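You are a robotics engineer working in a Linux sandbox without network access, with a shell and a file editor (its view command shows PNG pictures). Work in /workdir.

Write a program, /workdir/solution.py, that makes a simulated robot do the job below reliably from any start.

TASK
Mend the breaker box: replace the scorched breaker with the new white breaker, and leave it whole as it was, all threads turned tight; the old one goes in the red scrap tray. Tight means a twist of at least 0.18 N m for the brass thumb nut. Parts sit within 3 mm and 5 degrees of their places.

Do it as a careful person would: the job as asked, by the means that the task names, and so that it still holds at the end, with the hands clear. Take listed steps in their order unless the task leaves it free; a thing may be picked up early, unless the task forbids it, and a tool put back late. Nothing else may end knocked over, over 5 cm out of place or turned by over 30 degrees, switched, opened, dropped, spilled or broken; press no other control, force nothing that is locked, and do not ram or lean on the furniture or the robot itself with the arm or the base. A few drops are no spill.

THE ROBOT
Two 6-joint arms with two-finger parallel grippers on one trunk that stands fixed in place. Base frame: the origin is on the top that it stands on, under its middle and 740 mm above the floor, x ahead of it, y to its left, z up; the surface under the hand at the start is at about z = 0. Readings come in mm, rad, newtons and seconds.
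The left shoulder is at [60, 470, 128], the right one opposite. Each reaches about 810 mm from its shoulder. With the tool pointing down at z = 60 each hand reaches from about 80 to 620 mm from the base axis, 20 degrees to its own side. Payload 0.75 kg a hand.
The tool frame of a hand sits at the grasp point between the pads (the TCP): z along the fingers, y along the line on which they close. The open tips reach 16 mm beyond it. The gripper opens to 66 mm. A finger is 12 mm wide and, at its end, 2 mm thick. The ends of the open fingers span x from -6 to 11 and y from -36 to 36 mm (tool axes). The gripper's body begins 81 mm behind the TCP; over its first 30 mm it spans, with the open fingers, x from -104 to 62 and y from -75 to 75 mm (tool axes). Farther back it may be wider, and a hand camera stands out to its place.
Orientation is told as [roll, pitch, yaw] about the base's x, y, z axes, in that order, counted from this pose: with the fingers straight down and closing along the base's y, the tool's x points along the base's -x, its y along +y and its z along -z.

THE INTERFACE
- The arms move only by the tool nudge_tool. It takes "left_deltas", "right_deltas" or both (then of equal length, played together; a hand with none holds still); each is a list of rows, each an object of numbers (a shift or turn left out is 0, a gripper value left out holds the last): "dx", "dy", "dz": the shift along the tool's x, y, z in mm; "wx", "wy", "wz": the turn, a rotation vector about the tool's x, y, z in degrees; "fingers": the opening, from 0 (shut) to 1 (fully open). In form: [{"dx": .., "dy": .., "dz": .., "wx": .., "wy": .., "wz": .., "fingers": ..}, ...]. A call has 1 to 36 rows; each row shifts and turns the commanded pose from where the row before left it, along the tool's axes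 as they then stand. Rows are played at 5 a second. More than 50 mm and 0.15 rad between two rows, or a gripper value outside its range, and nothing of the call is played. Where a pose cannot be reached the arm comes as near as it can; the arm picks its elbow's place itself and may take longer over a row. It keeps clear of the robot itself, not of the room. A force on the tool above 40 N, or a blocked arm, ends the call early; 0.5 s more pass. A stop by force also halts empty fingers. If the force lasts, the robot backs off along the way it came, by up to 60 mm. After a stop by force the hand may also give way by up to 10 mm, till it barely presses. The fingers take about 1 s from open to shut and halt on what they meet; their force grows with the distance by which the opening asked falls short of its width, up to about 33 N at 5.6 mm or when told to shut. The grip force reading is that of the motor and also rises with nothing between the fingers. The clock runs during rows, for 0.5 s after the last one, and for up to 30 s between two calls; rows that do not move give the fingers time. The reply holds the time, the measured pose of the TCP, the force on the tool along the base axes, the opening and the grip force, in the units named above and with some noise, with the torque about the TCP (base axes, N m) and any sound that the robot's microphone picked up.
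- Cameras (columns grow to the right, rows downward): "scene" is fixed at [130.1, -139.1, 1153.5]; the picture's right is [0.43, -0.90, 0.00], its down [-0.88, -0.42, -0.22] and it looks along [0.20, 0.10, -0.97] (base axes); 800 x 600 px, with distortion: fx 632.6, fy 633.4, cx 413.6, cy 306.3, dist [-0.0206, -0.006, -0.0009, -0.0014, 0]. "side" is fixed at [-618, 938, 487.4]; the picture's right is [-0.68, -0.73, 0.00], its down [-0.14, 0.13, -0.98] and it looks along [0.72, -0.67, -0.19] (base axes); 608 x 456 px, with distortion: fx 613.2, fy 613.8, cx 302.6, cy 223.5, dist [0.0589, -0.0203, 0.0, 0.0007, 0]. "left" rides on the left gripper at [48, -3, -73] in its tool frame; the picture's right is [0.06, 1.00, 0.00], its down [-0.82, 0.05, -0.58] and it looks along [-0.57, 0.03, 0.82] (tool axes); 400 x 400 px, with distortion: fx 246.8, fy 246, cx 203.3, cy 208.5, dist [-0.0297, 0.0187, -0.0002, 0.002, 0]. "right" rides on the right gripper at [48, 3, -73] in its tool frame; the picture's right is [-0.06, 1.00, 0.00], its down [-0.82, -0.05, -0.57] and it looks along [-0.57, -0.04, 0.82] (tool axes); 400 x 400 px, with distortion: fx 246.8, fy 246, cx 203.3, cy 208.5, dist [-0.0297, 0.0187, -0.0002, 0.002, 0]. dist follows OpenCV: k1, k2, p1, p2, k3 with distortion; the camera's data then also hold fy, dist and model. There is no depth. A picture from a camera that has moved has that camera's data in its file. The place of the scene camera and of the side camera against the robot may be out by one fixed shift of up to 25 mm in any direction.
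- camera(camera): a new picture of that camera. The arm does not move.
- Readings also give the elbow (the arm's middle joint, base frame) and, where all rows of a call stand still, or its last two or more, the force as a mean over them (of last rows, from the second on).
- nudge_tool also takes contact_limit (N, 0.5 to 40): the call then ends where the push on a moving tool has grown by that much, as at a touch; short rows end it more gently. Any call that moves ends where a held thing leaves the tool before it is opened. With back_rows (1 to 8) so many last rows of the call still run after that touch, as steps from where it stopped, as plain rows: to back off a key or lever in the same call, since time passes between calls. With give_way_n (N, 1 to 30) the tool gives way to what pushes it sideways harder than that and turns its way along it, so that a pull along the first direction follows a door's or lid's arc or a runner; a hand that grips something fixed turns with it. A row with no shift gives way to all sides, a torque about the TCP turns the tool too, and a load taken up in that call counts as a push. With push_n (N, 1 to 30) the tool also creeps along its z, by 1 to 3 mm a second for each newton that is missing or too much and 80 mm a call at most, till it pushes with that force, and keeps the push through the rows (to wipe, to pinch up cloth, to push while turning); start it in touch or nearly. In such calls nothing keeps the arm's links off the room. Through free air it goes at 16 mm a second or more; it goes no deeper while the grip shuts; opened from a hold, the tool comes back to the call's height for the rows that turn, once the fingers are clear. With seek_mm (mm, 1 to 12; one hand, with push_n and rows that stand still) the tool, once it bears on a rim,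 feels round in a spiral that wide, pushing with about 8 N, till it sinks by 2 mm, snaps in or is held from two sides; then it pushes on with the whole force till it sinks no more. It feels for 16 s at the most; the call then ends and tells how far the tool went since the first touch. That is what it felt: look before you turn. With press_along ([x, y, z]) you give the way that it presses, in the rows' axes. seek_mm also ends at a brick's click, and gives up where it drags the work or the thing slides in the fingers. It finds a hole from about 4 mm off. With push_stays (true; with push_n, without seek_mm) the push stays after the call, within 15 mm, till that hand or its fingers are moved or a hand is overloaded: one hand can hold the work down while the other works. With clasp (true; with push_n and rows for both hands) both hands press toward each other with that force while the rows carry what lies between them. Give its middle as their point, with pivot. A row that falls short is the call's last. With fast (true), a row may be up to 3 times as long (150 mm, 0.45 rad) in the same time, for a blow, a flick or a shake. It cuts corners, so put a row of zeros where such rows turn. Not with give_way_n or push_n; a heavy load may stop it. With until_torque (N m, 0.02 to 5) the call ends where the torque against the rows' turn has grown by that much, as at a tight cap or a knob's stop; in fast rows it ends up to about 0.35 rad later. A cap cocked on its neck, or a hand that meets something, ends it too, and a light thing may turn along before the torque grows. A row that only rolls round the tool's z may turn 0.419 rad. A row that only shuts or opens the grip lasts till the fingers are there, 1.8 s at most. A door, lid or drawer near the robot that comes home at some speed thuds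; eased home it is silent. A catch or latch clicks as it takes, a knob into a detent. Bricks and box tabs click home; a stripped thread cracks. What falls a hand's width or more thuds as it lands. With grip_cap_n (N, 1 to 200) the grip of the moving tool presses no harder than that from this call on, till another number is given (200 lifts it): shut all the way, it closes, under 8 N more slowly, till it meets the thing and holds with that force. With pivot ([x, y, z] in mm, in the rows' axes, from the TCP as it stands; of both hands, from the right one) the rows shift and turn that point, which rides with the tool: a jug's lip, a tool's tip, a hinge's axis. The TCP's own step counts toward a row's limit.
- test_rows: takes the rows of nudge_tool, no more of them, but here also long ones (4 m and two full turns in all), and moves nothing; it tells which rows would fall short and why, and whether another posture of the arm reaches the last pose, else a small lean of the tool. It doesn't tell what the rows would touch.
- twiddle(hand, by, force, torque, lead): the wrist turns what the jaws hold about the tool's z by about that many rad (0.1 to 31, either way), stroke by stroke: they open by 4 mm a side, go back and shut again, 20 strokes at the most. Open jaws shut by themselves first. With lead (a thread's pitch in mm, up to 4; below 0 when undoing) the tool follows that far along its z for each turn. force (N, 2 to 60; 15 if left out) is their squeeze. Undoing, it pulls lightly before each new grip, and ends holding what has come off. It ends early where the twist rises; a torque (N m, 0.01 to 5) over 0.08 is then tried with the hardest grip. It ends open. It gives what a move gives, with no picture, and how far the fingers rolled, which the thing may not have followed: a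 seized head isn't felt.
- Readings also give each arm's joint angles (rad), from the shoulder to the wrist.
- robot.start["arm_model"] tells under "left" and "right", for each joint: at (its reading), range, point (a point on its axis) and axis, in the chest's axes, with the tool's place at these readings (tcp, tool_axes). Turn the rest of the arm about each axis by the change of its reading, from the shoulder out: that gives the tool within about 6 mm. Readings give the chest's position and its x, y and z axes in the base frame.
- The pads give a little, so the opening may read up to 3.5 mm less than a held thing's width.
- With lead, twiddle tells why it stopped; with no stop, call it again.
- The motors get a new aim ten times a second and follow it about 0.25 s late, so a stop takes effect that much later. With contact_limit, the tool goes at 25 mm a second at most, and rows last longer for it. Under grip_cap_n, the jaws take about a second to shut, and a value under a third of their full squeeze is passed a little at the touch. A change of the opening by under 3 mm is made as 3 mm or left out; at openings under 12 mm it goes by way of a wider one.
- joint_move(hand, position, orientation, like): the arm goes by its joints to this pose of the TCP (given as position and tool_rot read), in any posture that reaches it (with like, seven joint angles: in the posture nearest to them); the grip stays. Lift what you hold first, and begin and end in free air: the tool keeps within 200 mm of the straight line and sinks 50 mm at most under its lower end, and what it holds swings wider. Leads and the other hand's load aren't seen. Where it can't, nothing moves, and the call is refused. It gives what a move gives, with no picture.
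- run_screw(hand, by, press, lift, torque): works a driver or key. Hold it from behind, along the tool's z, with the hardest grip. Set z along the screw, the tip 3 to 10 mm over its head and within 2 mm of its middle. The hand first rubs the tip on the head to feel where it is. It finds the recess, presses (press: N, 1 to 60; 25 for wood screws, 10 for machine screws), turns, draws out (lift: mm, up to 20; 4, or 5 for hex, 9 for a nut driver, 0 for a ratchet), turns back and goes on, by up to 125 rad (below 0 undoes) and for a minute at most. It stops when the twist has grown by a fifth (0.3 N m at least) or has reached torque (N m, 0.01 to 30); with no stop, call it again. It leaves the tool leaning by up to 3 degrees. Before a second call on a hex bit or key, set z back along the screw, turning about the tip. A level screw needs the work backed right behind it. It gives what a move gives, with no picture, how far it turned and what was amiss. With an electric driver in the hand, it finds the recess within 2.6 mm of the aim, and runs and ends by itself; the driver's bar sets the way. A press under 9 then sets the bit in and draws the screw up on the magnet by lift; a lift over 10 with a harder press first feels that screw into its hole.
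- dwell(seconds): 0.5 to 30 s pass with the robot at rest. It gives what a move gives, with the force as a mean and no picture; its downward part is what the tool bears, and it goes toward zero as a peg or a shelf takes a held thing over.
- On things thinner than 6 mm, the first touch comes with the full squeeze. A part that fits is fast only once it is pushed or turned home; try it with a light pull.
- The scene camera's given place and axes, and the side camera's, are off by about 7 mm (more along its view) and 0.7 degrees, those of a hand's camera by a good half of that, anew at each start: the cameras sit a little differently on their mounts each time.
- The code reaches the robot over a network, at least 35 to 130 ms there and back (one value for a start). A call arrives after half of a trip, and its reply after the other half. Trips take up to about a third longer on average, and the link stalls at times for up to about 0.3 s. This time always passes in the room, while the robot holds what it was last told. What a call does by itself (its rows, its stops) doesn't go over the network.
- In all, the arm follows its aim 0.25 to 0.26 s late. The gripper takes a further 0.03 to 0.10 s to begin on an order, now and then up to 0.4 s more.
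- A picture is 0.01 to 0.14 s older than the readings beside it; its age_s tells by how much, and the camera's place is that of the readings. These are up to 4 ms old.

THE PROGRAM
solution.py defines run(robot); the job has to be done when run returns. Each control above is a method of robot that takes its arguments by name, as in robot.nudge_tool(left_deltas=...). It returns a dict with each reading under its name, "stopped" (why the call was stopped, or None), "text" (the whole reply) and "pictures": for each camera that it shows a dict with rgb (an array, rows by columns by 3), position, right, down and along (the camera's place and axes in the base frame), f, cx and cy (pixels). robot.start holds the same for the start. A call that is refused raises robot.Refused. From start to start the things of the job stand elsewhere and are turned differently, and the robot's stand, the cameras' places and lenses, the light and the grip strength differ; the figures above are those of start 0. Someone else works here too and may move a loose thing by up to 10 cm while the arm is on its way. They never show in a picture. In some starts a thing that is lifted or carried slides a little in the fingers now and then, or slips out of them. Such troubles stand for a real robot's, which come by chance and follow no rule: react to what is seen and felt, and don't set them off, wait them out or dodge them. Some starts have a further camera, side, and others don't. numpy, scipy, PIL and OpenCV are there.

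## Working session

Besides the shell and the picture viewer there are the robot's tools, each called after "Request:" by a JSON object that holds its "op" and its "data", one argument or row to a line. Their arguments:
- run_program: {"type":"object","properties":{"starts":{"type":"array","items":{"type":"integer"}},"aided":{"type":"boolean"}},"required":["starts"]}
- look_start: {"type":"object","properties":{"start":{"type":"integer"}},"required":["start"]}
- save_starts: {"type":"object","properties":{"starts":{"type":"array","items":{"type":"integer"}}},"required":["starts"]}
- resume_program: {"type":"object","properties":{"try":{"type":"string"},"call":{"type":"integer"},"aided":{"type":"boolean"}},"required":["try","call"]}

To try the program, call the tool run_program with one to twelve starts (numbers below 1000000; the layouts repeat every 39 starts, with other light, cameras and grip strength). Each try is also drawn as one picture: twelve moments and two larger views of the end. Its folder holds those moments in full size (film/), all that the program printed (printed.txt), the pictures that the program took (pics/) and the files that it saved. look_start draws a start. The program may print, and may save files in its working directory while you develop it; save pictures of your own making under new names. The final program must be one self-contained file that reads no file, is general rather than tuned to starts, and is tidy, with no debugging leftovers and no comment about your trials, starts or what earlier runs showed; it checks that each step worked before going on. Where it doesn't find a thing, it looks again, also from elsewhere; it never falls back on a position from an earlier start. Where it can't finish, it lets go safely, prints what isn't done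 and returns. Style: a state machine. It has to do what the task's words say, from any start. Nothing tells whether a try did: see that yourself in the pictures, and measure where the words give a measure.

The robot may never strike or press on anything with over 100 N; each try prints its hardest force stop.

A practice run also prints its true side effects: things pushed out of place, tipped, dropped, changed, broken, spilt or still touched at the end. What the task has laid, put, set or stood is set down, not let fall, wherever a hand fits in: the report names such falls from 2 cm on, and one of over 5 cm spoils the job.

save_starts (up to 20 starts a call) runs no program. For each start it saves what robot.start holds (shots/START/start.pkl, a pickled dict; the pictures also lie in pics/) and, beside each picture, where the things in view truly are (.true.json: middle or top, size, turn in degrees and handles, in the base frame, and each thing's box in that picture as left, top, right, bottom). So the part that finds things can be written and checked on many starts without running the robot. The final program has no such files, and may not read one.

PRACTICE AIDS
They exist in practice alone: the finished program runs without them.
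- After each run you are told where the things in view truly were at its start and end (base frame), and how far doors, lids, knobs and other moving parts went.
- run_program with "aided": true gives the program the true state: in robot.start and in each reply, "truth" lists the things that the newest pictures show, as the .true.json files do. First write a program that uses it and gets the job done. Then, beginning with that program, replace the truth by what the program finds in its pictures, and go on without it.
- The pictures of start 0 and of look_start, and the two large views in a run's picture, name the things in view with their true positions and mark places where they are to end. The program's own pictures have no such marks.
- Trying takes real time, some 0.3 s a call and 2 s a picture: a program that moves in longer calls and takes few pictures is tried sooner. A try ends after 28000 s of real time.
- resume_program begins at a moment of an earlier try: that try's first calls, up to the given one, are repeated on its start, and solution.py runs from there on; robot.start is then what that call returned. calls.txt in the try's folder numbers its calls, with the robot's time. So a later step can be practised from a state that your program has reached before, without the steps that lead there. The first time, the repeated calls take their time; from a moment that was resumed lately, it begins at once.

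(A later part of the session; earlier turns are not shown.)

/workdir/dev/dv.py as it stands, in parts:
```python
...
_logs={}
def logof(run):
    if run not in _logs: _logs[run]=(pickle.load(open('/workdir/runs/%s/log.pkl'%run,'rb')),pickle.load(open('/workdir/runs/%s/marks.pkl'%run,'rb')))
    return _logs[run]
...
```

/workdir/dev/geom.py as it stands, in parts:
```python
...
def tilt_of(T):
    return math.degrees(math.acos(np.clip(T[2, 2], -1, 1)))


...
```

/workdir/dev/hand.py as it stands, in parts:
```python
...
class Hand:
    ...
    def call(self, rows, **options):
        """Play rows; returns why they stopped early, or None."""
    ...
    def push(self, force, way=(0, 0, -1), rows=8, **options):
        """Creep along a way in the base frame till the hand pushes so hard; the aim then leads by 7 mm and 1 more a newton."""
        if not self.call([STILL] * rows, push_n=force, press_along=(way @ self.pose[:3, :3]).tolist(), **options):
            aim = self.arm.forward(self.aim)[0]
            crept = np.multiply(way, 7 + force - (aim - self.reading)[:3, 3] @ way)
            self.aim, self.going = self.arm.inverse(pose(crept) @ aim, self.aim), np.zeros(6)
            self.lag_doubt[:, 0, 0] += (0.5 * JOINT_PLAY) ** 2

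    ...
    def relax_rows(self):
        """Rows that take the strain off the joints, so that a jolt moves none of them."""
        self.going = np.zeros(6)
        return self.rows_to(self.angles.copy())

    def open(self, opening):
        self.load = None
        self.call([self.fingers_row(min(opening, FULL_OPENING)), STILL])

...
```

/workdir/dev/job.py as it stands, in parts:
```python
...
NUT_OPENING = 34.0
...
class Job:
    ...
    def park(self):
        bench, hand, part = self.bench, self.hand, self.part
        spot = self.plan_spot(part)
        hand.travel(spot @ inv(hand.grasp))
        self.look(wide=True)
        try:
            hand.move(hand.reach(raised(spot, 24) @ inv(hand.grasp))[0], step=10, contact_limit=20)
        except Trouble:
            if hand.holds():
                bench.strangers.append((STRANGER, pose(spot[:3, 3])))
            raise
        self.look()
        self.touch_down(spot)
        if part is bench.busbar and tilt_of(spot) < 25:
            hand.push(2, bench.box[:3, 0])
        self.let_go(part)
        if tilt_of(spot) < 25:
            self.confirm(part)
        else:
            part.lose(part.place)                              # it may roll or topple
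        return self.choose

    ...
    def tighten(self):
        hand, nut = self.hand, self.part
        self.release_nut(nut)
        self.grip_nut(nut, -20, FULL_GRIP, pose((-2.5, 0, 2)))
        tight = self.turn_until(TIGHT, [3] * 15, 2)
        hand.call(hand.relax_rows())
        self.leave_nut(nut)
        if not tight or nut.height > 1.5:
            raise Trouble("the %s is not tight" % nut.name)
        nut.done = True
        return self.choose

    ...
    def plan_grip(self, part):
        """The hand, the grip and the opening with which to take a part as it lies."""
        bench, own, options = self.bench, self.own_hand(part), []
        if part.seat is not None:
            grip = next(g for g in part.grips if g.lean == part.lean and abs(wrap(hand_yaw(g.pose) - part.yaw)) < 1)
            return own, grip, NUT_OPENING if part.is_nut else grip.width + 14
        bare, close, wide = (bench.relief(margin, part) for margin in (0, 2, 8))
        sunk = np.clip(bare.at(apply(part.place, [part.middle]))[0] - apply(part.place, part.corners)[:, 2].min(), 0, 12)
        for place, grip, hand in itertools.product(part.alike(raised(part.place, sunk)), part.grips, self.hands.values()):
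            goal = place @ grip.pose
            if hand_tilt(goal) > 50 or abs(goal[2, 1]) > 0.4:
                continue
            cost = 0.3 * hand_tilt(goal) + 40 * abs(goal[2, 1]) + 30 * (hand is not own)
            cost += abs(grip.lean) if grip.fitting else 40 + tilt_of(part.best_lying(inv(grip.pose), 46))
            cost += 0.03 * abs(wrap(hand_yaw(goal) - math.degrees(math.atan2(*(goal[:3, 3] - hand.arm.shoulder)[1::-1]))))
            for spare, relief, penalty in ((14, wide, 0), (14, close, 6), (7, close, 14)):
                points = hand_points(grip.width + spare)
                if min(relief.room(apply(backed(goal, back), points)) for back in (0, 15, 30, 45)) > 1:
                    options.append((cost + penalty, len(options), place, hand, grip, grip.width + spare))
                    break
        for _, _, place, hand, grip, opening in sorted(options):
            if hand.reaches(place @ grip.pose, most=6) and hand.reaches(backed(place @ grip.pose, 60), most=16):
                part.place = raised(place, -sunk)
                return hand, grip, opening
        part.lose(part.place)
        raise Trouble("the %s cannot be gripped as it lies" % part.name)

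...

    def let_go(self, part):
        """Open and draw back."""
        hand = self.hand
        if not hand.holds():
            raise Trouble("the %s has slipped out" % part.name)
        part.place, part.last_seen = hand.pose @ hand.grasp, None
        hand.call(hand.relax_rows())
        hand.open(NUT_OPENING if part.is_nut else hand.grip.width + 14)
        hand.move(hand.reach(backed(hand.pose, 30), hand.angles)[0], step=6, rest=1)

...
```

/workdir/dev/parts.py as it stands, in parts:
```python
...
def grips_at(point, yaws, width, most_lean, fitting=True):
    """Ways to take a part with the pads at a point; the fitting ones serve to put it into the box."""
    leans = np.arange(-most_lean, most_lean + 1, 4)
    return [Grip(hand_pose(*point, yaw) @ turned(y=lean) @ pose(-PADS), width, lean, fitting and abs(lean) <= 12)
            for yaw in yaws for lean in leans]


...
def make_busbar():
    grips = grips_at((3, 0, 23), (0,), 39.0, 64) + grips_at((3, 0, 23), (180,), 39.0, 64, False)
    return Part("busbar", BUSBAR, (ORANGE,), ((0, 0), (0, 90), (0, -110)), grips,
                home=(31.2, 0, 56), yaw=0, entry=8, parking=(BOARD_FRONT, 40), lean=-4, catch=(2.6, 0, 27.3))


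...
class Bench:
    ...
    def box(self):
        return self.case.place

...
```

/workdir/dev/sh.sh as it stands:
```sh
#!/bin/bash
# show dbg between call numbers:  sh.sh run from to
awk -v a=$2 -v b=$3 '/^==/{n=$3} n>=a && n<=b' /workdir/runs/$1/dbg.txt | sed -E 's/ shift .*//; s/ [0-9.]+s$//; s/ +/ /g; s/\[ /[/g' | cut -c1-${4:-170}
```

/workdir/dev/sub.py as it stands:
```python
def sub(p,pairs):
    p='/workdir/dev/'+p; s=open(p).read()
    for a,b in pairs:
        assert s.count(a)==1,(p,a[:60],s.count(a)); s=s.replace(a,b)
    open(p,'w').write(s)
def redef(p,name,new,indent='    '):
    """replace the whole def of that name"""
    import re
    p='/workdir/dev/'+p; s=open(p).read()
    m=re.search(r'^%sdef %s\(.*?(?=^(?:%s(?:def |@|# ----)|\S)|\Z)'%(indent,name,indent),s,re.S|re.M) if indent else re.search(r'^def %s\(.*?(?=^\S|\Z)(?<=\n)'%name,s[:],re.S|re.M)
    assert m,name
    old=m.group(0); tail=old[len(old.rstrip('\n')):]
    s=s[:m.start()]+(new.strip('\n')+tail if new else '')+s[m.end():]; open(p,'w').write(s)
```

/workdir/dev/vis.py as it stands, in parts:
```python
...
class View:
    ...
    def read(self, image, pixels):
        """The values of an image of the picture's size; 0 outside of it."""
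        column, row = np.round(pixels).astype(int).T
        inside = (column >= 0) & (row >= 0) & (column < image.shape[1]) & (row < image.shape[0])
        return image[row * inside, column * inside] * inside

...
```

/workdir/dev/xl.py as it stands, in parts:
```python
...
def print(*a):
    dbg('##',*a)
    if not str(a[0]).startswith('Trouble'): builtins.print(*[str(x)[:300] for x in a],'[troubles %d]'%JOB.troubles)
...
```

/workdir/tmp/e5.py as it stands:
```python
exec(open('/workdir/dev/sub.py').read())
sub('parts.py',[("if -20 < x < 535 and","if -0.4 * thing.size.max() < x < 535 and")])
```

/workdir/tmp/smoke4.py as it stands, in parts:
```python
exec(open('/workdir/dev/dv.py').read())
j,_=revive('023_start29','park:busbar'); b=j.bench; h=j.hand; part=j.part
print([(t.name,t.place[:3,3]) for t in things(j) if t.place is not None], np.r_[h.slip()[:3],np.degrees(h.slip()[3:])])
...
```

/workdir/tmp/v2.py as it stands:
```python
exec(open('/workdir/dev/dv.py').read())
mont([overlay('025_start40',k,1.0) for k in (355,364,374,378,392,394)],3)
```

View /workdir/tmp/a.png

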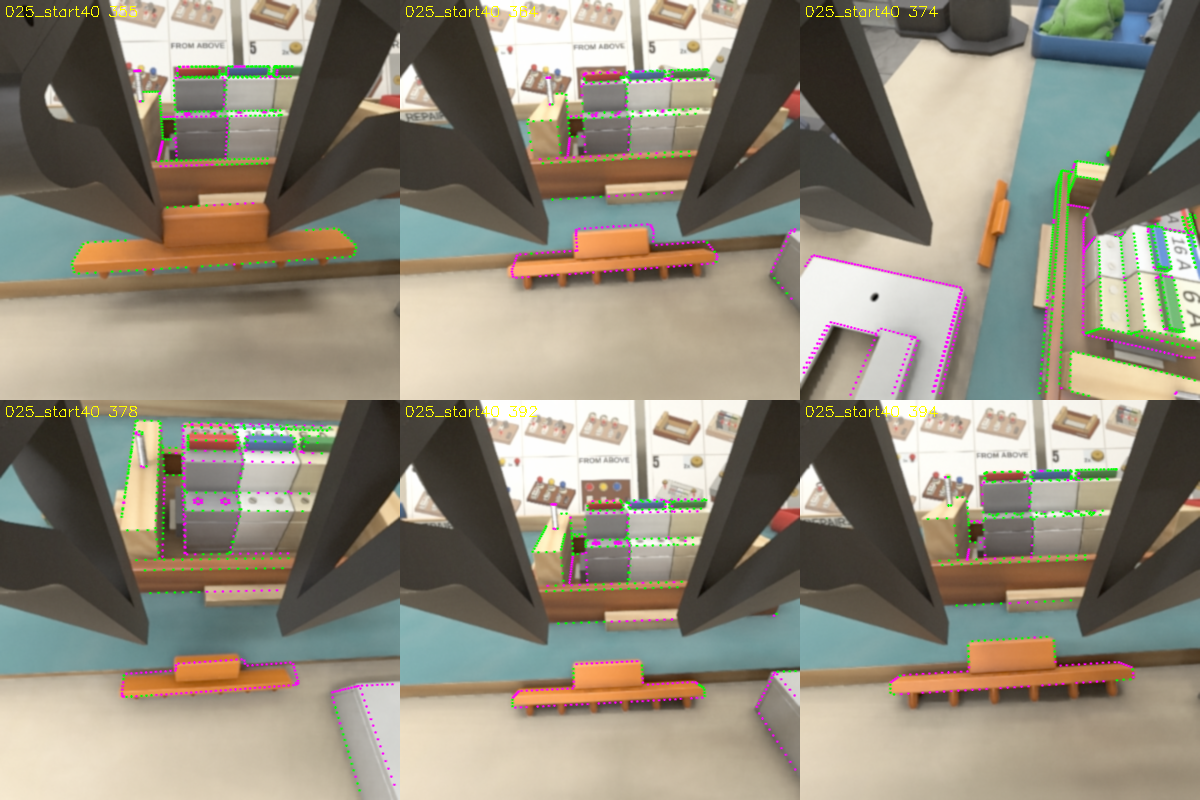

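```bash
cd /workdir; cat > tmp/b2.py <<'E'
exec(open('/workdir/dev/dv.py').read())
import re
rows=[]
for d in sorted(glob.glob('/workdir/runs/02[345]_*')):
    run=os.path.basename(d); log,marks=logof(run)
    for a,b in zip(marks,marks[1:]):
        if a[0]!='park:busbar': continue
        ps=[i for i in range(a[1]+1,b[1]+1) if 'push_n' in log[i]['kw']]
        if len(ps)<2: continue
        i=ps[-1]; P=lambda k:np.array(log[k]['rep']['right_position']) if 'right_position' in log[k]['rep'] else None
        if 'right_deltas' not in log[i]['kw']: continue
        tr=lambda k:[(x['centre'][0],x['centre'][2],x['tilt']) for x in log[k]['rep']['truth'] if 'busbar' in x['name']]
        F=lambda k:np.array(log[k]['rep']['right_contact_force'])
        rows.append((tr(b[1])[0][2] if tr(b[1]) else -1,'%s push dx %.1f F %s relax dx %.1f open d %s  %s'%(run[2:].replace('start',''),(P(i)-P(i-1))[0],F(i)[[0,2]],(P(i+1)-P(i))[0],(P(i+2)-P(i+1))[[0,2]],' '.join('%d/%d'%(t[0][0],t[0][2]) if t else '-' for t in map(tr,(i-1,i,i+1,i+2,i+3,b[1]))))))
    _logs.clear()
for t,s in sorted(rows)[::1]: print(t,s)
E
python3 tmp/b2.py | cut -c1-150
```

```text
2 3_26 push dx 3.9 F [-4.9  2.8] relax dx 0.1 open d [-1.7  0. ]  183/2 186/2 186/2 186/2 186/2 186/2
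4 3_24 push dx 3.0 F [-3.6  5.4] relax dx 0.2 open d [0.1 0.1]  183/4 185/4 186/4 186/4 186/4 186/4
4 3_28 push dx 3.5 F [-3.3  3.4] relax dx 0.0 open d [-1.3 -0.6]  183/4 186/4 186/4 187/4 187/4 187/4
4 5_46 push dx 2.7 F [-4.1  2.9] relax dx 0.1 open d [-0.3  0.1]  183/3 186/3 186/3 186/4 186/4 186/4
5 3_25 push dx 3.3 F [-4.1  6.2] relax dx 0.1 open d [0. 0.]  183/4 187/4 187/4 187/5 187/5 187/5
5 3_31 push dx 2.5 F [-6.3  6.1] relax dx -0.4 open d [0.2 0. ]  184/4 187/5 187/4 187/5 187/5 187/5
5 3_32 push dx 2.1 F [-5.6  4.7] relax dx 0.1 open d [-1.4  0.2]  183/4 185/4 185/4 185/5 185/5 185/5
5 4_17 push dx 2.8 F [-5.6  4.3] relax dx 0.0 open d [-0.5  0.1]  183/2 186/2 186/2 186/5 186/5 186/5
5 4_20 push dx 2.4 F [-4.6  3.5] relax dx 0.0 open d [0.2 0.1]  184/5 187/5 187/5 187/5 187/5 187/5
5 4_4 push dx 2.0 F [-4.5  4.5] relax dx 0.4 open d [-1.  -0.8]  184/5 186/5 186/5 186/5 186/5 186/5
5 4_6 push dx 3.9 F [-6.5  3.7] relax dx 0.1 open d [0.  0.2]  183/4 187/4 187/4 187/5 187/5 187/5
5 4_9 push dx 5.2 F [-5.4  4.2] relax dx -0.5 open d [-0.4  0. ]  182/4 187/5 186/5 186/5 186/5 186/5
5 5_42 push dx 2.2 F [-4.6  4.3] relax dx 0.0 open d [-1.3  0. ]  184/4 186/4 186/4 186/5 186/5 186/5
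5 5_49 push dx 1.8 F [-4.6  7. ] relax dx -0.1 open d [0.1 0. ]  185/5 186/5 187/5 187/5 187/5 187/5
5 5_54 push dx 3.4 F [-4.9  2.8] relax dx -0.1 open d [-0.5 -1.5]  183/4 187/4 187/4 187/5 187/5 187/5
6 4_0 push dx 2.3 F [-6.5  2.2] relax dx -0.1 open d [0.6 0. ]  184/5 186/5 186/5 186/6 186/6 186/6
6 5_40 push dx 3.8 F [-3.9  6.1] relax dx 0.0 open d [-0.5  0.1]  183/5 187/5 187/5 187/6 187/6 187/6
7 4_29 push dx 4.3 F [-5.9  1.1] relax dx -0.2 open d [-1.9  0.2]  182/4 187/5 186/5 187/7 187/7 187/7
7 4_36 push dx 3.9 F [-5.4  4. ] relax dx -0.1 open d [-1.3 -0.2]  182/5 187/5 186/5 187/7 187/7 187/7
9 4_26 push dx 4.0 F [-4.8  1.6] relax dx -0.7 open d [0.4 0.2]  183/5 187/5 186/5 187/9 187/9 187/9
9 5_20 push dx 3.2 F [-5.4  4.3] relax dx 0.1 open d [ 0.  -0.1]  183/5 186/5 186/5 187/9 187/9 187/9
9 5_47 push dx 1.8 F [-5.   7.6] relax dx 0.1 open d [0.1 0.1]  183/2 185/2 185/2 187/9 187/9 187/9
9 5_72 push dx 1.6 F [-3.4  7.9] relax dx -0.2 open d [-0.9  0.1]  185/4 186/4 186/4 187/9 187/9 187/9
10 3_30 push dx 2.9 F [-5.5  4.5] relax dx 0.2 open d [-1.4  0. ]  183/5 186/5 186/5 187/10 187/10 187/10
11 3_34 push dx 3.1 F [-5.9  2.5] relax dx -0.1 open d [-0.3  0.2]  183/5 186/6 186/6 187/11 187/11 187/11
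11 4_25 push dx 3.2 F [-4.  4.] relax dx 0.3 open d [-1.4  0. ]  183/5 185/5 186/5 187/11 187/11 187/11
11 5_44 push dx 4.8 F [-4.9  3.3] relax dx -0.5 open d [-3.3  0. ]  182/4 187/5 186/5 187/11 187/11 187/11
11 5_74 push dx 3.9 F [-5.8  3.8] relax dx -0.4 open d [-1.2  0. ]  183/6 187/6 186/6 187/11 187/11 187/11
12 5_52 push dx 3.5 F [-4.5  3.3] relax dx 0.0 open d [-1.6  0. ]  182/5 186/5 186/5 187/12 187/12 187/12
13 4_32 push dx 5.2 F [-5.7  1.4] relax dx -0.3 open d [-0.8 -0.5]  181/5 186/5 186/5 187/13 187/13 187/13
14 3_37 push dx 4.6 F [-4.4  3.4] relax dx -0.8 open d [-0.8  0.1]  182/5 186/5 185/5 187/14 187/14 187/14
16 3_27 push dx 5.7 F [-5.2  1.3] relax dx -0.1 open d [-1.9 -0.2]  181/4 187/4 186/4 187/16 187/16 187/16
17 5_53 push dx 1.7 F [-2.7  6. ] relax dx 0.0 open d [-0.8  0. ]  183/5 185/5 185/5 187/17 187/17 187/17
17 5_53 push dx 4.1 F [-6.4  5.7] relax dx 0.0 open d [-0.6  0.4]  181/5 185/5 185/5 187/17 187/17 187/17
19 4_20 push dx 1.4 F [-4.9  4.5] relax dx 0.2 open d [0. 0.]  182/5 184/6 184/6 187/19 187/19 187/19
19 5_40 push dx 2.2 F [-2.7  5.3] relax dx -0.8 open d [-1.5 -0.7]  183/3 185/4 184/3 187/19 187/19 187/19
20 5_72 push dx 3.1 F [-3.6  7. ] relax dx -1.8 open d [-0.5  0.1]  182/4 185/4 183/4 187/20 187/20 187/20
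23 4_37 push dx 3.8 F [-2.4  7.1] relax dx -2.6 open d [-0.1  0. ]  183/4 187/4 184/4 187/21 186/23 186/23
23 5_40 push dx 3.1 F [-4.9  4.6] relax dx -0.2 open d [-2.5  0.4]  182/4 185/4 185/4 186/23 186/23 186/23
28 4_37 push dx 4.1 F [-4.3  3.9] relax dx -1.8 open d [-0.4 -0.3]  181/4 185/4 183/4 186/28 186/28 186/28
35 5_40 push dx 3.5 F [-1.4  6.5] relax dx -3.6 open d [-0.2  0.2]  181/5 185/5 181/5 185/23 185/35 185/35
```

```bash
cd /workdir; cat > tmp/e6.py <<'E'
exec(open('/workdir/dev/sub.py').read())
sub('parts.py',[("""    grips = grips_at((3, 0, 23), (0,), 39.0, 64) + grips_at((3, 0, 23), (180,), 39.0, 64, False)
""","""    grips = grips_at((3, 0, 23), (0,), 39.0, 64) + grips_at((3, 0, 23), (180,), 39.0, 64, False)
    grips += grips_at((3, 0, 26.5), (0, 180), 39.0, 64, False)
""")])
sub('job.py',[
("""            for spare, relief, penalty in ((14, wide, 0), (14, close, 6), (7, close, 14)):
""","""            for spare, relief, room, penalty in ((14, wide, 1, 0), (14, close, 1, 6), (7, close, 1, 14), (7, bare, -2, 40)):
"""),
("for back in (0, 15, 30, 45)) > 1:","for back in (0, 15, 30, 45)) > room:"),
("""        if part is bench.busbar and tilt_of(spot) < 25:
            hand.push(2, bench.box[:3, 0])
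        self.let_go(part)
""","""        leaning = part is bench.busbar and tilt_of(spot) < 25
        if leaning:
            hand.push(2, bench.box[:3, 0], rows=14)
        self.let_go(part, relax=not leaning)
"""),
("""    def let_go(self, part):""","""    def let_go(self, part, relax=True):"""),
("""        hand.call(hand.relax_rows())
        hand.open(NUT_OPENING if""","""        if relax:
            hand.call(hand.relax_rows())
        hand.open(NUT_OPENING if"""),
])
E
python3 tmp/e6.py; dev/sh.sh 025_start74 440 640 190 | grep -E "==|true|push|spot|grip|sink|settle" | grep -v recover | cut -c1-150; dev/sh.sh 025_start74 274 300 190 | grep -E "==|true|detect|Trouble"
```

```text
== lift:cover 450 t 684.5
 true [([104.0, -191.0, 47.0], -91.0, 0)]
== insert:cover 452 t 686.5
 settle 7 [0. 0.3 -0.2 -0.6 0.4 0.3]
 settle 11 [0.9 0.8 0.7 -0.7 0.1 -0.5]
 sink False 5 [-0.9 -0.8 27.3 0.7 -0.1 0.5] [1.1 0.9 23.3 0.9 -0.5 -0.4] [0.2 1.9 11. ]
 true [([317.0, -40.0, 99.0], -90.0, 0)]
 true [([317.0, -40.0, 99.0], -90.0, 1)]
== insert:cover 488 t 728.2
 settle 7 [0.2 -0.2 0.1 -0.3 0.6 0. ]
 settle 9 [-0. -0.6 1.5 -0.6 0.7 0.1]
 sink False 9 [0. 0.6 26.5 0.7 -0.7 -0.1] [0.8 0.7 20.2 0. -0.9 -0.3] [-1.5 -1. 10.2]
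 true [([318.0, -40.0, 106.0], -90.0, 1)]
 true [([318.0, -41.0, 106.0], -90.0, 1)]
== insert:cover 524 t 761.5
 settle 9 [-0.1 0.3 -2.2 -0.1 0.3 -0.2]
 settle 7 [0.5 0.2 -1.7 -0.1 0.7 -0.3]
 sink False 4 [-0.5 -0.2 29.7 0.1 -0.7 0.3] [-1.3 0.5 25.4 0.5 -0.2 0.3] [-3.4 -3.6 8.2]
 true [([319.0, -41.0, 97.0], -89.0, 2)]
 true [([319.0, -41.0, 97.0], -89.0, 2)]
== insert:cover 561 t 801.5
 settle 6 [-0.1 0.2 0.6 1.1 0.3 0.2]
 settle 9 [-0.1 -0.7 -2.2 0.7 -0.7 -0.1]
 sink False 5 [0.1 0.1 28.9 0. -0.2 -0.1] [-0.6 0.4 20.4 0.4 -0.4 -0. ] [-2. -4.6 8.7]
 true [([318.0, -42.0, 103.0], -90.0, 1)]
 true [([318.0, -42.0, 103.0], -90.0, 1)]
== park:cover 595 t 837.0
 spot [100. -180. 0.] tilt 0 hand 2
 push 2 {'rows': 10} d [-0.1 0.9 -1.5] F [0. 0.9 4.6] at [-216.1 -141.6 -36.4 -0.2 -0.1 0. ]
 true [([104.0, -186.0, 24.0], -92.0, 0)]
== take:cover 606 t 856.6
 grip right lean 0 True open 23.0 tilt 1 yaw 89
== lift:cover 620 t 870.4
 true [([102.0, -185.0, 43.0], -91.0, 0)]
== insert:cover 622 t 872.4
 settle 8 [-0.1 0.4 0.2 -0.1 0.2 -0.2]
 settle 11 [0.2 0.3 2.4 -0.7 0.1 -0.2]
 sink True 6 [-0.2 -0.3 25.6 0.7 -0.1 0.2] [-0.6 -0.5 0.1 0. -0.1 0.4] [2.6 7.5 4.7]
 true [([318.0, -46.0, 68.0], -89.0, 1)]
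== lift:scorched 274 t 471.7
## Trouble: the right hand was stopped: stopped in row 6 (right hand): the held thing left the tool; the commanded pose is now the measured one.
 true [([317.0, -46.0, 58.0], -90.0, 0)]
== recover:scorched 276 t 476.0
 true [([317.0, -46.0, 58.0], -90.0, 0)]
== search:scorched 278 t 478.6
 281 detect scorched breaker 0.90 226 (array([315.3, -37.9, 58. ]), 0, 0) [([317.0, -46.0, 58.0], -90.0, 0)]
 284 detect scorched breaker 0.86 218 (array([315.3, -37.9, 58.3]), 0, 0) [([317.0, -46.0, 58.0], -90.0, 0)]
 true [([317.0, -46.0, 58.0], -90.0, 0)]
== take:scorched 284 t 485.0
== lift:scorched 293 t 494.9
 true [([316.0, -47.0, 133.0], -89.0, 1)]
== scrap:scorched 296 t 499.4
 true [([322.0, -269.0, 53.0], -90.0, 0)]
```

```bash
cd /workdir; ls; wc -l dev/*.py; cat dev/bx.sh; ls runs 2>/dev/null | tail -5
```

```text
__pycache__
dev
pics
runs
shots
solution.py
start0
tmp
    59 dev/dv.py
   103 dev/geom.py
   380 dev/hand.py
    16 dev/head.py
   681 dev/job.py
    10 dev/lg.py
    13 dev/mont.py
   326 dev/parts.py
    13 dev/sub.py
   372 dev/vis.py
   111 dev/xl.py
  2084 total
#!/bin/bash
# dev build:  [X=extra.py] bx.sh [run state[#k] [then]]
cd /workdir; (cat dev/head.py dev/geom.py; echo; echo; cat dev/vis.py; echo; echo; cat dev/hand.py; echo; echo; cat dev/parts.py; echo; echo; cat dev/job.py dev/xl.py; python3 - $1 $2 $3 <<'Q'
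import sys,pickle,base64
a=sys.argv[1:]
if a:
    nm,_,k=a[1].partition('#')
    m=[m for m in pickle.load(open('runs/%s/marks.pkl'%a[0],'rb')) if m[0]==nm][int(k or 0)]
    print('RESUME=%r'%base64.b64encode(pickle.dumps((m[0].split(':')[0],)+m[1:]))); print('THEN=%r'%(a[2] if len(a)>2 else None)); print('resume',a[0],'call',m[1],file=sys.stderr)
else: print('RESUME=None')
Q
[ -n "$X" ] && cat $X) > solution.py; python3 -m py_compile solution.py
025_start52
025_start53
025_start54
025_start72
025_start74
```

```bash
cd /workdir; cat dev/head.py dev/geom.py dev/vis.py
```

```text
"""Replace the scorched breaker in the breaker box.

The thumb nuts, the cover and the busbar come off and are parked, the scorched breaker goes into the scrap tray, and
the box is built up again round the new breaker.  The arms are soft, so every close move is corrected by the hand's
camera, which fits edge models of the parts to its pictures.  The state machine is the class Job at the end.
"""
import collections
import functools
import itertools
import math

import cv2
import numpy as np
from scipy.optimize import least_squares
from scipy.spatial.transform import Rotation

# --------------------------------------------------------------------------
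# Poses are 4 x 4 matrices in mm.  A twist is [shift, rotation vector].
# --------------------------------------------------------------------------
TOOL_DOWN = np.diag([-1.0, 1.0, -1.0])
inv = np.linalg.inv


def pose(place=(0, 0, 0), axes=None):
    T = np.eye(4)
    T[:3, 3] = place
    if axes is not None:
        T[:3, :3] = axes
    return T


def turn(vector):
    return Rotation.from_rotvec(vector).as_matrix()


def turn_vector(axes):
    return Rotation.from_matrix(axes).as_rotvec()


def turned(x=0.0, y=0.0, z=0.0):
    """A pure turn, by a rotation vector in degrees."""
    return pose(axes=turn(np.radians((x, y, z))))


def flat(x, y, z, yaw=0.0):
    """Pose of a level thing; yaw in degrees."""
    return pose((x, y, z)) @ turned(z=yaw)


def hand_pose(x, y, z, yaw):
    """Tool pose with the fingers down."""
    return flat(x, y, z, yaw) @ pose(axes=TOOL_DOWN)


def apply(T, points):
    return np.asarray(points, float) @ T[:3, :3].T + T[:3, 3]


def from_twist(v):
    return pose(v[:3], turn(v[3:]))


def to_twist(T):
    return np.r_[T[:3, 3], turn_vector(T[:3, :3])]


def raised(T, height):
    return pose((0, 0, height)) @ T


def backed(T, distance):
    """A tool pose drawn back along its fingers."""
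    return T @ pose((0, 0, -distance))


def swung(T, point, vector):
    """T turned about a point by a rotation vector, both in the frame that T is given in."""
    return pose(point, turn(vector)) @ pose(-np.asarray(point, float)) @ T


def yaw_of(T):
    return math.degrees(math.atan2(T[1, 0] - T[0, 1], T[0, 0] + T[1, 1]))


def hand_yaw(T):
    return yaw_of(T @ pose(axes=TOOL_DOWN))


def tilt_of(T):
    return math.degrees(math.acos(np.clip(T[2, 2], -1, 1)))


def hand_tilt(T):
    return 180 - tilt_of(T)


def apart(one, other):
    """Distance and angle in degrees between two poses."""
    twist = to_twist(inv(one) @ other)
    return np.linalg.norm(twist[:3]), math.degrees(np.linalg.norm(twist[3:]))


def wrap(degrees):
    return (degrees + 180) % 360 - 180


def spread(shift, angle):
    """Standard deviations of a twist, from mm and degrees."""
    return np.r_[np.broadcast_to(shift, 3), np.radians(np.broadcast_to(angle, 3))]


def unit(vectors):
    return vectors / np.maximum(np.linalg.norm(vectors, axis=-1, keepdims=True), 1e-9)


def lattice(*ranges):
    return np.array(list(itertools.product(*ranges)), float)


# --------------------------------------------------------------------------
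# Seeing: colours tell where a thing may be, its edges tell how it lies.
# --------------------------------------------------------------------------
TEAL, TABLE = (75, 110, 113), (186, 169, 145)          # the board and the table top


class Solid:
    """A rigid thing of blocks (x0, x1, y0, y1, z0, z1, colour) and upright drums (x, y, r, z0, z1, colour).

    If only some of its edges are sharp in a picture, sharp(x, y, z) tells their points.  Its creases may not show at all.
    The points on the wall of a wide drum have a bulge, their normal: they are edges only where the view grazes them.
    """

    def __init__(self, blocks=(), drums=(), sharp=None, creases=True):
        self.drums = list(drums)
        self.low = np.array([block[0:6:2] for block in blocks], float).reshape(-1, 3)
        self.high = np.array([block[1:6:2] for block in blocks], float).reshape(-1, 3)
        self.colours = np.array([piece[-1] for piece in (*blocks, *drums)], float)
        self.hulls, points, tangents = [], [], []
        for low, high in zip(self.low, self.high):
            self.hulls.append(lattice(*zip(low, high)))
            for axis, length in enumerate(high - low):
                count = int(length / min(3.0, 1.0 + length / 12)) if length > 2.5 else 0
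                for corner in ((0, 0), (0, 1), (1, 0), (1, 1)):
                    edge = np.tile(np.where(np.insert(corner, axis, 0), high, low), (count, 1))
                    edge[:, axis] += length * (np.arange(count) + 0.5) / max(count, 1)
                    points.append(edge)
                    tangents.append(np.tile(np.eye(3)[axis], (count, 1)))
        bulges = [np.zeros_like(edge) for edge in points]
        for x, y, radius, z0, z1, _ in drums:
            angle = np.linspace(0, 2 * math.pi, 48 if radius > 5.5 else 24 if radius > 2.7 else 12, endpoint=False)
            ring = np.c_[np.cos(angle), np.sin(angle), np.zeros(len(angle))]
            for z in (z0, z1, *np.linspace(z0, z1, 7)[1:-1])[:7 if radius > 5.5 else 2]:
                points.append((x, y, z) + radius * ring)
                tangents.append(np.cross((0, 0, 1), ring) if z in (z0, z1) else np.tile((0, 0, 1), (len(ring), 1)))
                bulges.append(ring * (z not in (z0, z1)))
            self.hulls.append(np.vstack([(x, y, z) + radius * ring for z in (z0, z1)]))
        kept = [sharp is None or sharp(*point) for point in np.vstack(points)]
        self.points, self.tangents, self.bulges = (np.vstack(each)[kept] for each in (points, tangents, bulges))
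        self.creases = np.full(len(self.points), creases)

    def cast(self, eye, rays):
        """For each ray: its parameter at the first hit (inf for none), and the colour and the normal there."""
        rays = np.where(np.abs(rays) < 1e-9, 1e-9, rays)
        one, other = (self.low - eye) / rays[:, None], (self.high - eye) / rays[:, None]
        enter, leave = np.minimum(one, other), np.maximum(one, other).min(2)
        normals, enter = [-np.eye(3)[enter.argmax(2)] * np.sign(rays)[:, None]], enter.max(2)
        hits = [np.where((enter < leave) & (enter > 0), enter, np.inf)]
        for x, y, radius, z0, z1, _ in self.drums:
            offset = eye[:2] - (x, y)
            a, b = (rays[:, :2] ** 2).sum(1), rays[:, :2] @ offset
            square = b * b - a * (offset @ offset - radius ** 2)
            root = np.sqrt(np.maximum(square, 0))
            one, other = (z0 - eye[2]) / rays[:, 2], (z1 - eye[2]) / rays[:, 2]
            cap, wall = np.minimum(one, other), (-b - root) / a
            enter, leave = np.maximum(cap, wall), np.minimum(np.maximum(one, other), (-b + root) / a)
            hits.append(np.where((square > 0) & (enter < leave) & (enter > 0), enter, np.inf)[:, None])
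            outward = np.c_[unit(offset + wall[:, None] * rays[:, :2]), np.zeros(len(rays))]
            normals.append(np.where((cap > wall)[:, None], -np.sign(rays) * (0, 0, 1), outward)[:, None])
        hits = np.hstack(hits)
        row, first = np.arange(len(rays)), hits.argmin(1)
        return hits[row, first], self.colours[first], np.hstack(normals)[row, first]


class Group:
    """Several (solid, pose) that act as one solid."""

    def __init__(self, placed):
        self.placed = list(placed)

    def points(self):
        return np.vstack([apply(T, solid.points) for solid, T in self.placed])

    def tangents(self):
        return np.vstack([solid.tangents @ T[:3, :3].T for solid, T in self.placed])

    def bulges(self):
        return np.vstack([solid.bulges @ T[:3, :3].T for solid, T in self.placed])

    def creases(self):
        return np.concatenate([solid.creases for solid, _ in self.placed])

    def hulls(self):
        return [apply(T, hull) for solid, T in self.placed for hull in solid.hulls]

    def colours(self):
        return [colour for solid, _ in self.placed for colour in solid.colours]

    def cast(self, eye, rays):
        near, colour, normal = np.full(len(rays), np.inf), np.zeros((len(rays), 3)), np.zeros((len(rays), 3))
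        for solid, T in self.placed:
            hit, paint, facing = solid.cast(apply(inv(T), eye), rays @ T[:3, :3])
            nearer = hit < near
            near[nearer], colour[nearer], normal[nearer] = hit[nearer], paint[nearer], facing[nearer] @ T[:3, :3].T
        return near, colour, normal


def chroma(rgb):
    rgb = np.asarray(rgb, np.float32) + 8
    return np.log(rgb[..., 0::2] / rgb[..., 1:2])


def tinted(tints, colour, slack=0.0):
    """Which of these chromas pass for a colour; strong colours vary more."""
    wanted = chroma(colour)
    return np.linalg.norm(tints - wanted, axis=-1) < 0.075 + 0.3 * np.linalg.norm(wanted, axis=-1) + slack


class View:
    """One picture with the pose of its camera; free marks the pixels that the hand does not hide."""

    def __init__(self, picture, camera=None):
        self.smooth = cv2.GaussianBlur(picture["rgb"].astype(np.float32), (0, 0), 0.6)
        self.focal = np.array([picture["f"], picture.get("fy", picture["f"])])
        self.centre = np.array([picture["cx"], picture["cy"]])
        self.dist = np.array(picture.get("dist", np.zeros(5)), float)
        axes = Rotation.from_matrix(np.array([picture[k] for k in ("right", "down", "along")]).T).as_matrix()
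        self.camera = pose(picture["position"], axes) if camera is None else camera
        self.free = np.zeros(self.smooth.shape[:2], np.uint8)
        self.free[4:-4, 4:-4] = 1

    @property
    def eye(self):
        return self.camera[:3, 3]

    def project(self, points):
        local = apply(inv(self.camera), points)
        x, y = np.clip(local[:, :2] / np.maximum(local[:, 2:], 1.0), -2, 2).T
        k1, k2, p1, p2 = self.dist[:4]
        square = x * x + y * y
        gain = 1 + k1 * square + k2 * square ** 2
        bent = np.c_[x * gain + 2 * p1 * x * y + p2 * (square + 2 * x * x),
                     y * gain + 2 * p2 * x * y + p1 * (square + 2 * y * y)]
        return np.where(local[:, 2:] > 5, bent * self.focal + self.centre, -1000.0)

    def rays(self, pixels):
        matrix = np.array([[self.focal[0], 0, self.centre[0]], [0, self.focal[1], self.centre[1]], [0, 0, 1]])
        plane = cv2.undistortPoints(np.asarray(pixels, float).reshape(-1, 1, 2), matrix, self.dist).reshape(-1, 2)
        return np.c_[plane, np.ones(len(plane))] @ self.camera[:3, :3].T

    def pixels_per_mm(self, point):
        return self.focal[0] / np.linalg.norm(point - self.eye)

    def read(self, image, pixels):
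        """The values of an image of the picture's size; 0 outside of it."""
        column, row = np.round(pixels).astype(int).T
        inside = (column >= 0) & (row >= 0) & (column < image.shape[1]) & (row < image.shape[0])
        return image[row * inside, column * inside] * inside

    def shadow(self, hulls, margin=0):
        """The pixels that these convex hulls cover, and a margin round them."""
        covered = np.zeros_like(self.free)
        for hull in hulls:
            pixels = self.project(hull)
            pixels = pixels[pixels[:, 0] > -1000]
            if len(pixels) > 2:
                cv2.fillConvexPoly(covered, cv2.convexHull(np.round(pixels).astype(np.int32)), 1)
        return cv2.dilate(covered, np.ones((2 * margin + 1,) * 2, np.uint8)) > 0

    def balanced(self):
        """Chroma and brightness without the camera's cast and exposure, going by the board and the table."""
        tints, light = chroma(cv2.GaussianBlur(self.smooth, (0, 0), 0.8)), self.smooth.mean(2)
        usable = (self.free > 0) & (light > 40)
        counts = np.histogram2d(*tints[usable].T, bins=np.linspace(-0.81, 0.81, 82))[0]
        counts = np.sqrt(cv2.GaussianBlur(counts, (0, 0), 1.5))
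        casts = lattice(range(-10, 11), range(-10, 11)).astype(int)
        score = sum(weight * counts[tuple((casts + np.round(chroma(colour) / 0.02).astype(int) + 40).T)]
                    for colour, weight in ((TEAL, 1.0), (TABLE, 0.7), ((200, 200, 200), 0.4)))
        tints = tints - 0.02 * casts[(score * (1 - (casts ** 2).sum(1) / 500)).argmax()]
        gains = np.concatenate([light[usable & tinted(tints, colour)] / np.mean(colour) for colour in (TEAL, TABLE)])
        return tints, light / (np.percentile(gains, 65) if len(gains) else 1.0)

    def shows(self, colour, slack=0.0):
        tints, light = self.balanced
        return tinted(tints, colour, slack) & (light > np.mean(colour) * (0.62 if np.ptp(colour) < 20 else 0.3))

    def paint(self, colours):
        """How these colours of a model look in the view."""
        return colours

    def colours_at(self, pixels):
        pixels = pixels.astype(np.float32)
        return cv2.remap(self.smooth, pixels[..., 0], pixels[..., 1], cv2.INTER_LINEAR,
                         borderMode=cv2.BORDER_REPLICATE)

    def normals(self, points, tangents):
        pixels = self.project(points)
        along = unit(self.project(points + 0.1 * tangents) - pixels)
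        return pixels, along[:, ::-1] * (1, -1)

    def steps(self, pixels, normals, reach):
        """Across the edges: offsets along the normals, and the step in colour, in chroma and the brightness there."""
        offsets = np.arange(-reach - 2, reach + 2.01, 0.5)
        line = pixels[:, None] + offsets[:, None] * normals[:, None]
        along = (normals[:, ::-1] * (1, -1))[:, None]
        profile = sum(self.colours_at(line + k * along) for k in (-1.2, 0, 1.2)) / 3
        tints = chroma(profile)
        return offsets[3:-3], profile[:, 4:-2] - profile[:, 2:-4], tints[:, 6:] - tints[:, :-6], profile[:, 3:-3].mean(2)


class KeyedView(View):
    """A view in two tones: one colour where that shows, and the table's elsewhere."""

    def __init__(self, view, colour):
        self.__dict__.update(view.__dict__, colour=colour)
        self.smooth = cv2.GaussianBlur(np.where(view.shows(colour)[..., None], colour, TABLE).astype(np.float32), (0, 0), 1)

    def paint(self, colours):
        return np.where(tinted(chroma(colours), self.colour, 0.15)[..., None], self.colour, TABLE)


class Outline:
    """Those edge points of a solid that a view should show, with the colour step expected across each."""

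    def __init__(self, view, solid, T, others=(), most=2500):
        scene = Group([(solid, T), *others])
        points, tangents = apply(T, solid.points), solid.tangents @ T[:3, :3].T
        grazed = np.abs((solid.bulges @ T[:3, :3].T * unit(points - view.eye)).sum(1)) < 0.12
        index = np.flatnonzero(view.read(view.free, view.project(points)) & grazed)
        index = index[::len(index) // most + 1]
        rays = points[index] - view.eye
        index = index[scene.cast(view.eye, rays)[0] > 1 - 0.25 / np.linalg.norm(rays, axis=1)]
        rays = points[index] - view.eye
        distance = np.linalg.norm(rays, axis=1)
        across = np.cross(tangents[index], unit(rays))
        clear = np.linalg.norm(across, axis=1) > 0.3
        across = unit(across) * 1.3 * distance[:, None] / view.focal[0]
        near, colour, normal = map(np.array, zip(*(scene.cast(view.eye, rays + k * across) for k in (-1, 1))))
        colour[np.isinf(near)], normal[np.isinf(near)] = TABLE, (0, 0, 1)
        colour = view.paint(colour)
        step = colour[1] - colour[0]
        lit = np.diff(colour * (0.6 + 0.4 * np.maximum(normal[..., 2:], 0)), axis=0)[0]
        gap = np.ptp(np.minimum(near, 9), axis=0) * distance
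        creased = ((normal[0] * normal[1]).sum(1) < 0.7) | (gap > 12)
        keep = clear & ((np.linalg.norm(step, axis=1) > 45) | (creased & solid.creases[index]))
        index = index[keep]
        self.points, self.tangents = solid.points[index], solid.tangents[index]
        pixels, normals = view.normals(points[index], tangents[index])
        side = np.sign(((view.project(points[index] + across[keep]) - pixels) * normals).sum(1))
        self.sure = ((np.linalg.norm(lit, axis=1) > 60) & ((step * lit).sum(1) >= 0))[keep]
        self.step = unit(lit[keep]) * (side * self.sure)[:, None]
        self.tint = np.diff(chroma(colour), axis=0)[0][keep] * side[:, None]

    def place(self, view, T):
        return view.normals(apply(T, self.points), self.tangents @ T[:3, :3].T)

    def edges(self, view, T, reach):
        """Up to three picture edges near each point: pixels, normals, their offsets and their worth."""
        pixels, normals = self.place(view, T)
        offsets, steps, tints, brightness = view.steps(pixels, normals, reach)
        size = np.linalg.norm(steps, axis=2)
        agrees = (steps * self.step[:, None]).sum(2) / np.maximum(size, 1e-6)
        gain = np.where(self.sure[:, None], np.clip(0.6 + agrees, 0, 1), 0.8) / (brightness + 40)
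        before, here, after = size[:, :-2], size[:, 1:-1], size[:, 2:]
        worth = np.clip((here * gain[:, 1:-1] - 0.02) / 0.08, 0, 1) * ((here >= before) & (here > after))
        contrast = (self.tint ** 2).sum(1, keepdims=True)
        tinged = (tints[:, 1:-1] * self.tint[:, None]).sum(2) / np.maximum(contrast, 0.01)
        worth *= np.where(contrast > 0.3, np.clip(5 * tinged - 0.5, 0, 1), 1.0)
        best = np.argsort(-worth * (1 + here / 1000) * (1 - 0.3 * np.abs(offsets[1:-1]) / reach), axis=1)[:, :3]
        place = offsets[1:-1] + 0.25 * (before - after) / np.minimum(before - 2 * here + after, -1e-6)
        return pixels, normals, np.take_along_axis(place, best, 1), np.take_along_axis(worth, best, 1)


Fit = collections.namedtuple("Fit", "pose share count")   # count edge points were found, this share of those expected
PROBES = np.diag(spread(0.01, 0.005))


def merit(found):
    return found.share * found.count / (found.count + 25)


def fit(view, solid, T, doubt, others=(), pivot=None, reaches=(8, 5, 3, 2)):
    """Refine the pose T of a solid, which is right within doubt: a twist about the pivot, or about itself."""
    pivot = T if pivot is None else pivot
    carried, twist = inv(pivot) @ T, np.zeros(6)
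    for reach in reaches:
        outline = Outline(view, solid, T, others)
        if len(outline.points) < 10:
            return Fit(T, 0.0, 0)
        pixels, normals, offsets, worth = outline.edges(view, T, reach)

        def moved(v):
            return ((view.project(apply(pivot @ from_twist(v) @ carried, outline.points)) - pixels) * normals).sum(1)

        slope = np.stack([(moved(twist + probe) - moved(twist)) / probe.sum() for probe in PROBES], 1)
        for width in np.geomspace(0.6 * reach, max(0.2 * reach, 0.6), 5):
            misses = offsets - moved(twist)[:, None]
            weights = worth / (1 + (misses / width) ** 2) ** 2
            row, choice = np.arange(len(misses)), weights.argmax(1)
            miss, weight = misses[row, choice], weights[row, choice] / (1.5 * width) ** 2
            normal = slope.T @ (slope * weight[:, None]) + np.diag(doubt ** -2.0)
            twist = twist + np.linalg.solve(normal, slope.T @ (weight * miss) - twist / doubt ** 2)
        T = pivot @ from_twist(twist) @ carried
    found = (np.abs(miss) < 0.9) & (worth[row, choice] > 0.1)
    return Fit(T, found.mean(), int(found.sum()))


def search(view, solid, guesses, reach, others, slack):
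    """Slide guessed poses, turned wrong by up to slack degrees, over the picture by up to reach mm.

    Gives (score, pose, middle of its outline, shift in pixels) for each, the best first.
    """
    points = apply(guesses[0], solid.points)
    scale = view.pixels_per_mm(points.mean(0))
    coarse = np.clip(scale * np.linalg.norm(points.std(0)) * math.radians(slack) / 1.6, 1.0, 5.0)
    small = cv2.resize(cv2.GaussianBlur(view.smooth, (0, 0), coarse), None, fx=1 / coarse, fy=1 / coarse)
    free = cv2.resize(view.free.astype(np.float32), small.shape[1::-1], interpolation=cv2.INTER_AREA) > 0.99
    gain = (free / (small.mean(2) + 40))[..., None].astype(np.float32)
    span = int(min(reach * scale, 130) / coarse) + 1
    slopes = [np.pad(cv2.Sobel(small, cv2.CV_32F, *order) * gain / 8, ((span + 1,) * 2, (span + 1,) * 2, (0, 0)))
              for order in ((1, 0), (0, 1))]
    results = []
    for T in guesses:
        outline = Outline(view, solid, T, others, most=600)
        if len(outline.points) < 10:
            continue
        pixels, normals = outline.place(view, T)
        score = np.zeros((2 * span + 1,) * 2, np.float32)
        for pixel, normal, sure, wanted in zip(pixels, normals.astype(np.float32), outline.sure, outline.step):
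            column, row = np.round((pixel + 0.5) / coarse + 0.5).astype(int)
            window = np.s_[row:row + 2 * span + 1, column:column + 2 * span + 1]
            step = normal[0] * slopes[0][window] + normal[1] * slopes[1][window]
            score += np.clip(step @ wanted.astype(np.float32), -0.02, 0.05) if sure else 0.5 * np.minimum(np.abs(step).max(2), 0.05)
        shift = (np.array(np.unravel_index(score.argmax(), score.shape))[::-1] - span) * coarse
        results.append((score.max() / (len(pixels) + 20), T, apply(T, outline.points).mean(0), shift))
    return sorted(results, key=lambda result: -result[0])


def align(view, solid, guesses, doubt, reach, others=(), pivot=None, slack=3.0, keep=2):
    """The best fit that begins from any of the guesses, each slid to where it matches the picture."""
    best = Fit(guesses[0], 0.0, 0)
    for _, T, middle, shift in search(view, solid, guesses, reach, others, slack)[:keep]:
        about = T if pivot is None else pivot
        local, twist = apply(inv(about), [middle]), np.zeros(6)
        wanted = view.project([middle])[0] + shift
        for _ in range(3):
            at = np.array([view.project(apply(about @ from_twist(twist + v), local))[0] for v in (np.zeros(6), *PROBES)])
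            slope = ((at[1:] - at[0]) / PROBES.sum(1)[:, None]).T * doubt
            twist = twist + doubt * np.linalg.lstsq(slope, wanted - at[0], rcond=None)[0]
        T = about @ from_twist(twist) @ inv(about) @ T
        found = fit(view, solid, T, doubt, others, pivot, (12, 8, 5, 3, 2))
        best = max(best, fit(view, solid, found.pose, doubt, others, pivot, (4, 2)), key=merit)
    return best


def track(view, solid, T, doubt, reach, others=(), pivot=None, turns=((0, 0, 0),), drops=(0,), enough=0.7):
    """Fit a solid near T; if too small a share of it fits, also try it turned, dropped and slid by up to reach mm."""
    near = fit(view, solid, T, doubt, others, pivot)
    if near.share > enough:
        return near
    about = T if pivot is None else pivot
    guesses = [raised(about @ turned(*each) @ inv(about) @ T, -drop) for each in turns for drop in drops]
    far = align(view, solid, guesses, doubt, reach, others, pivot, keep=1 + len(drops))
    return far if merit(far) > merit(near) + 0.06 else near


def track_lean(view, solid, T, doubt, reach, others, pivot, leans=(), drops=(0,)):
    """Fit a slim thing of one colour; its edges look much alike at other leans about the pivot's y, so these must fit far better."""
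    keyed, fits = KeyedView(view, solid.colours[0]), []
    for lean in (0, *leans):
        guesses = [raised(pivot @ turned(y=lean) @ inv(pivot) @ T, -drop) for drop in drops]
        rough = align(keyed, solid, guesses, doubt, reach, others, pivot).pose
        fits.append(fit(view, solid, rough, doubt, others, rough @ inv(T) @ pivot, (3, 2)))
    best = max(fits, key=lambda found: found.share * (found.count > 30))
    return best if best.share > fits[0].share + 0.14 else fits[0]
```

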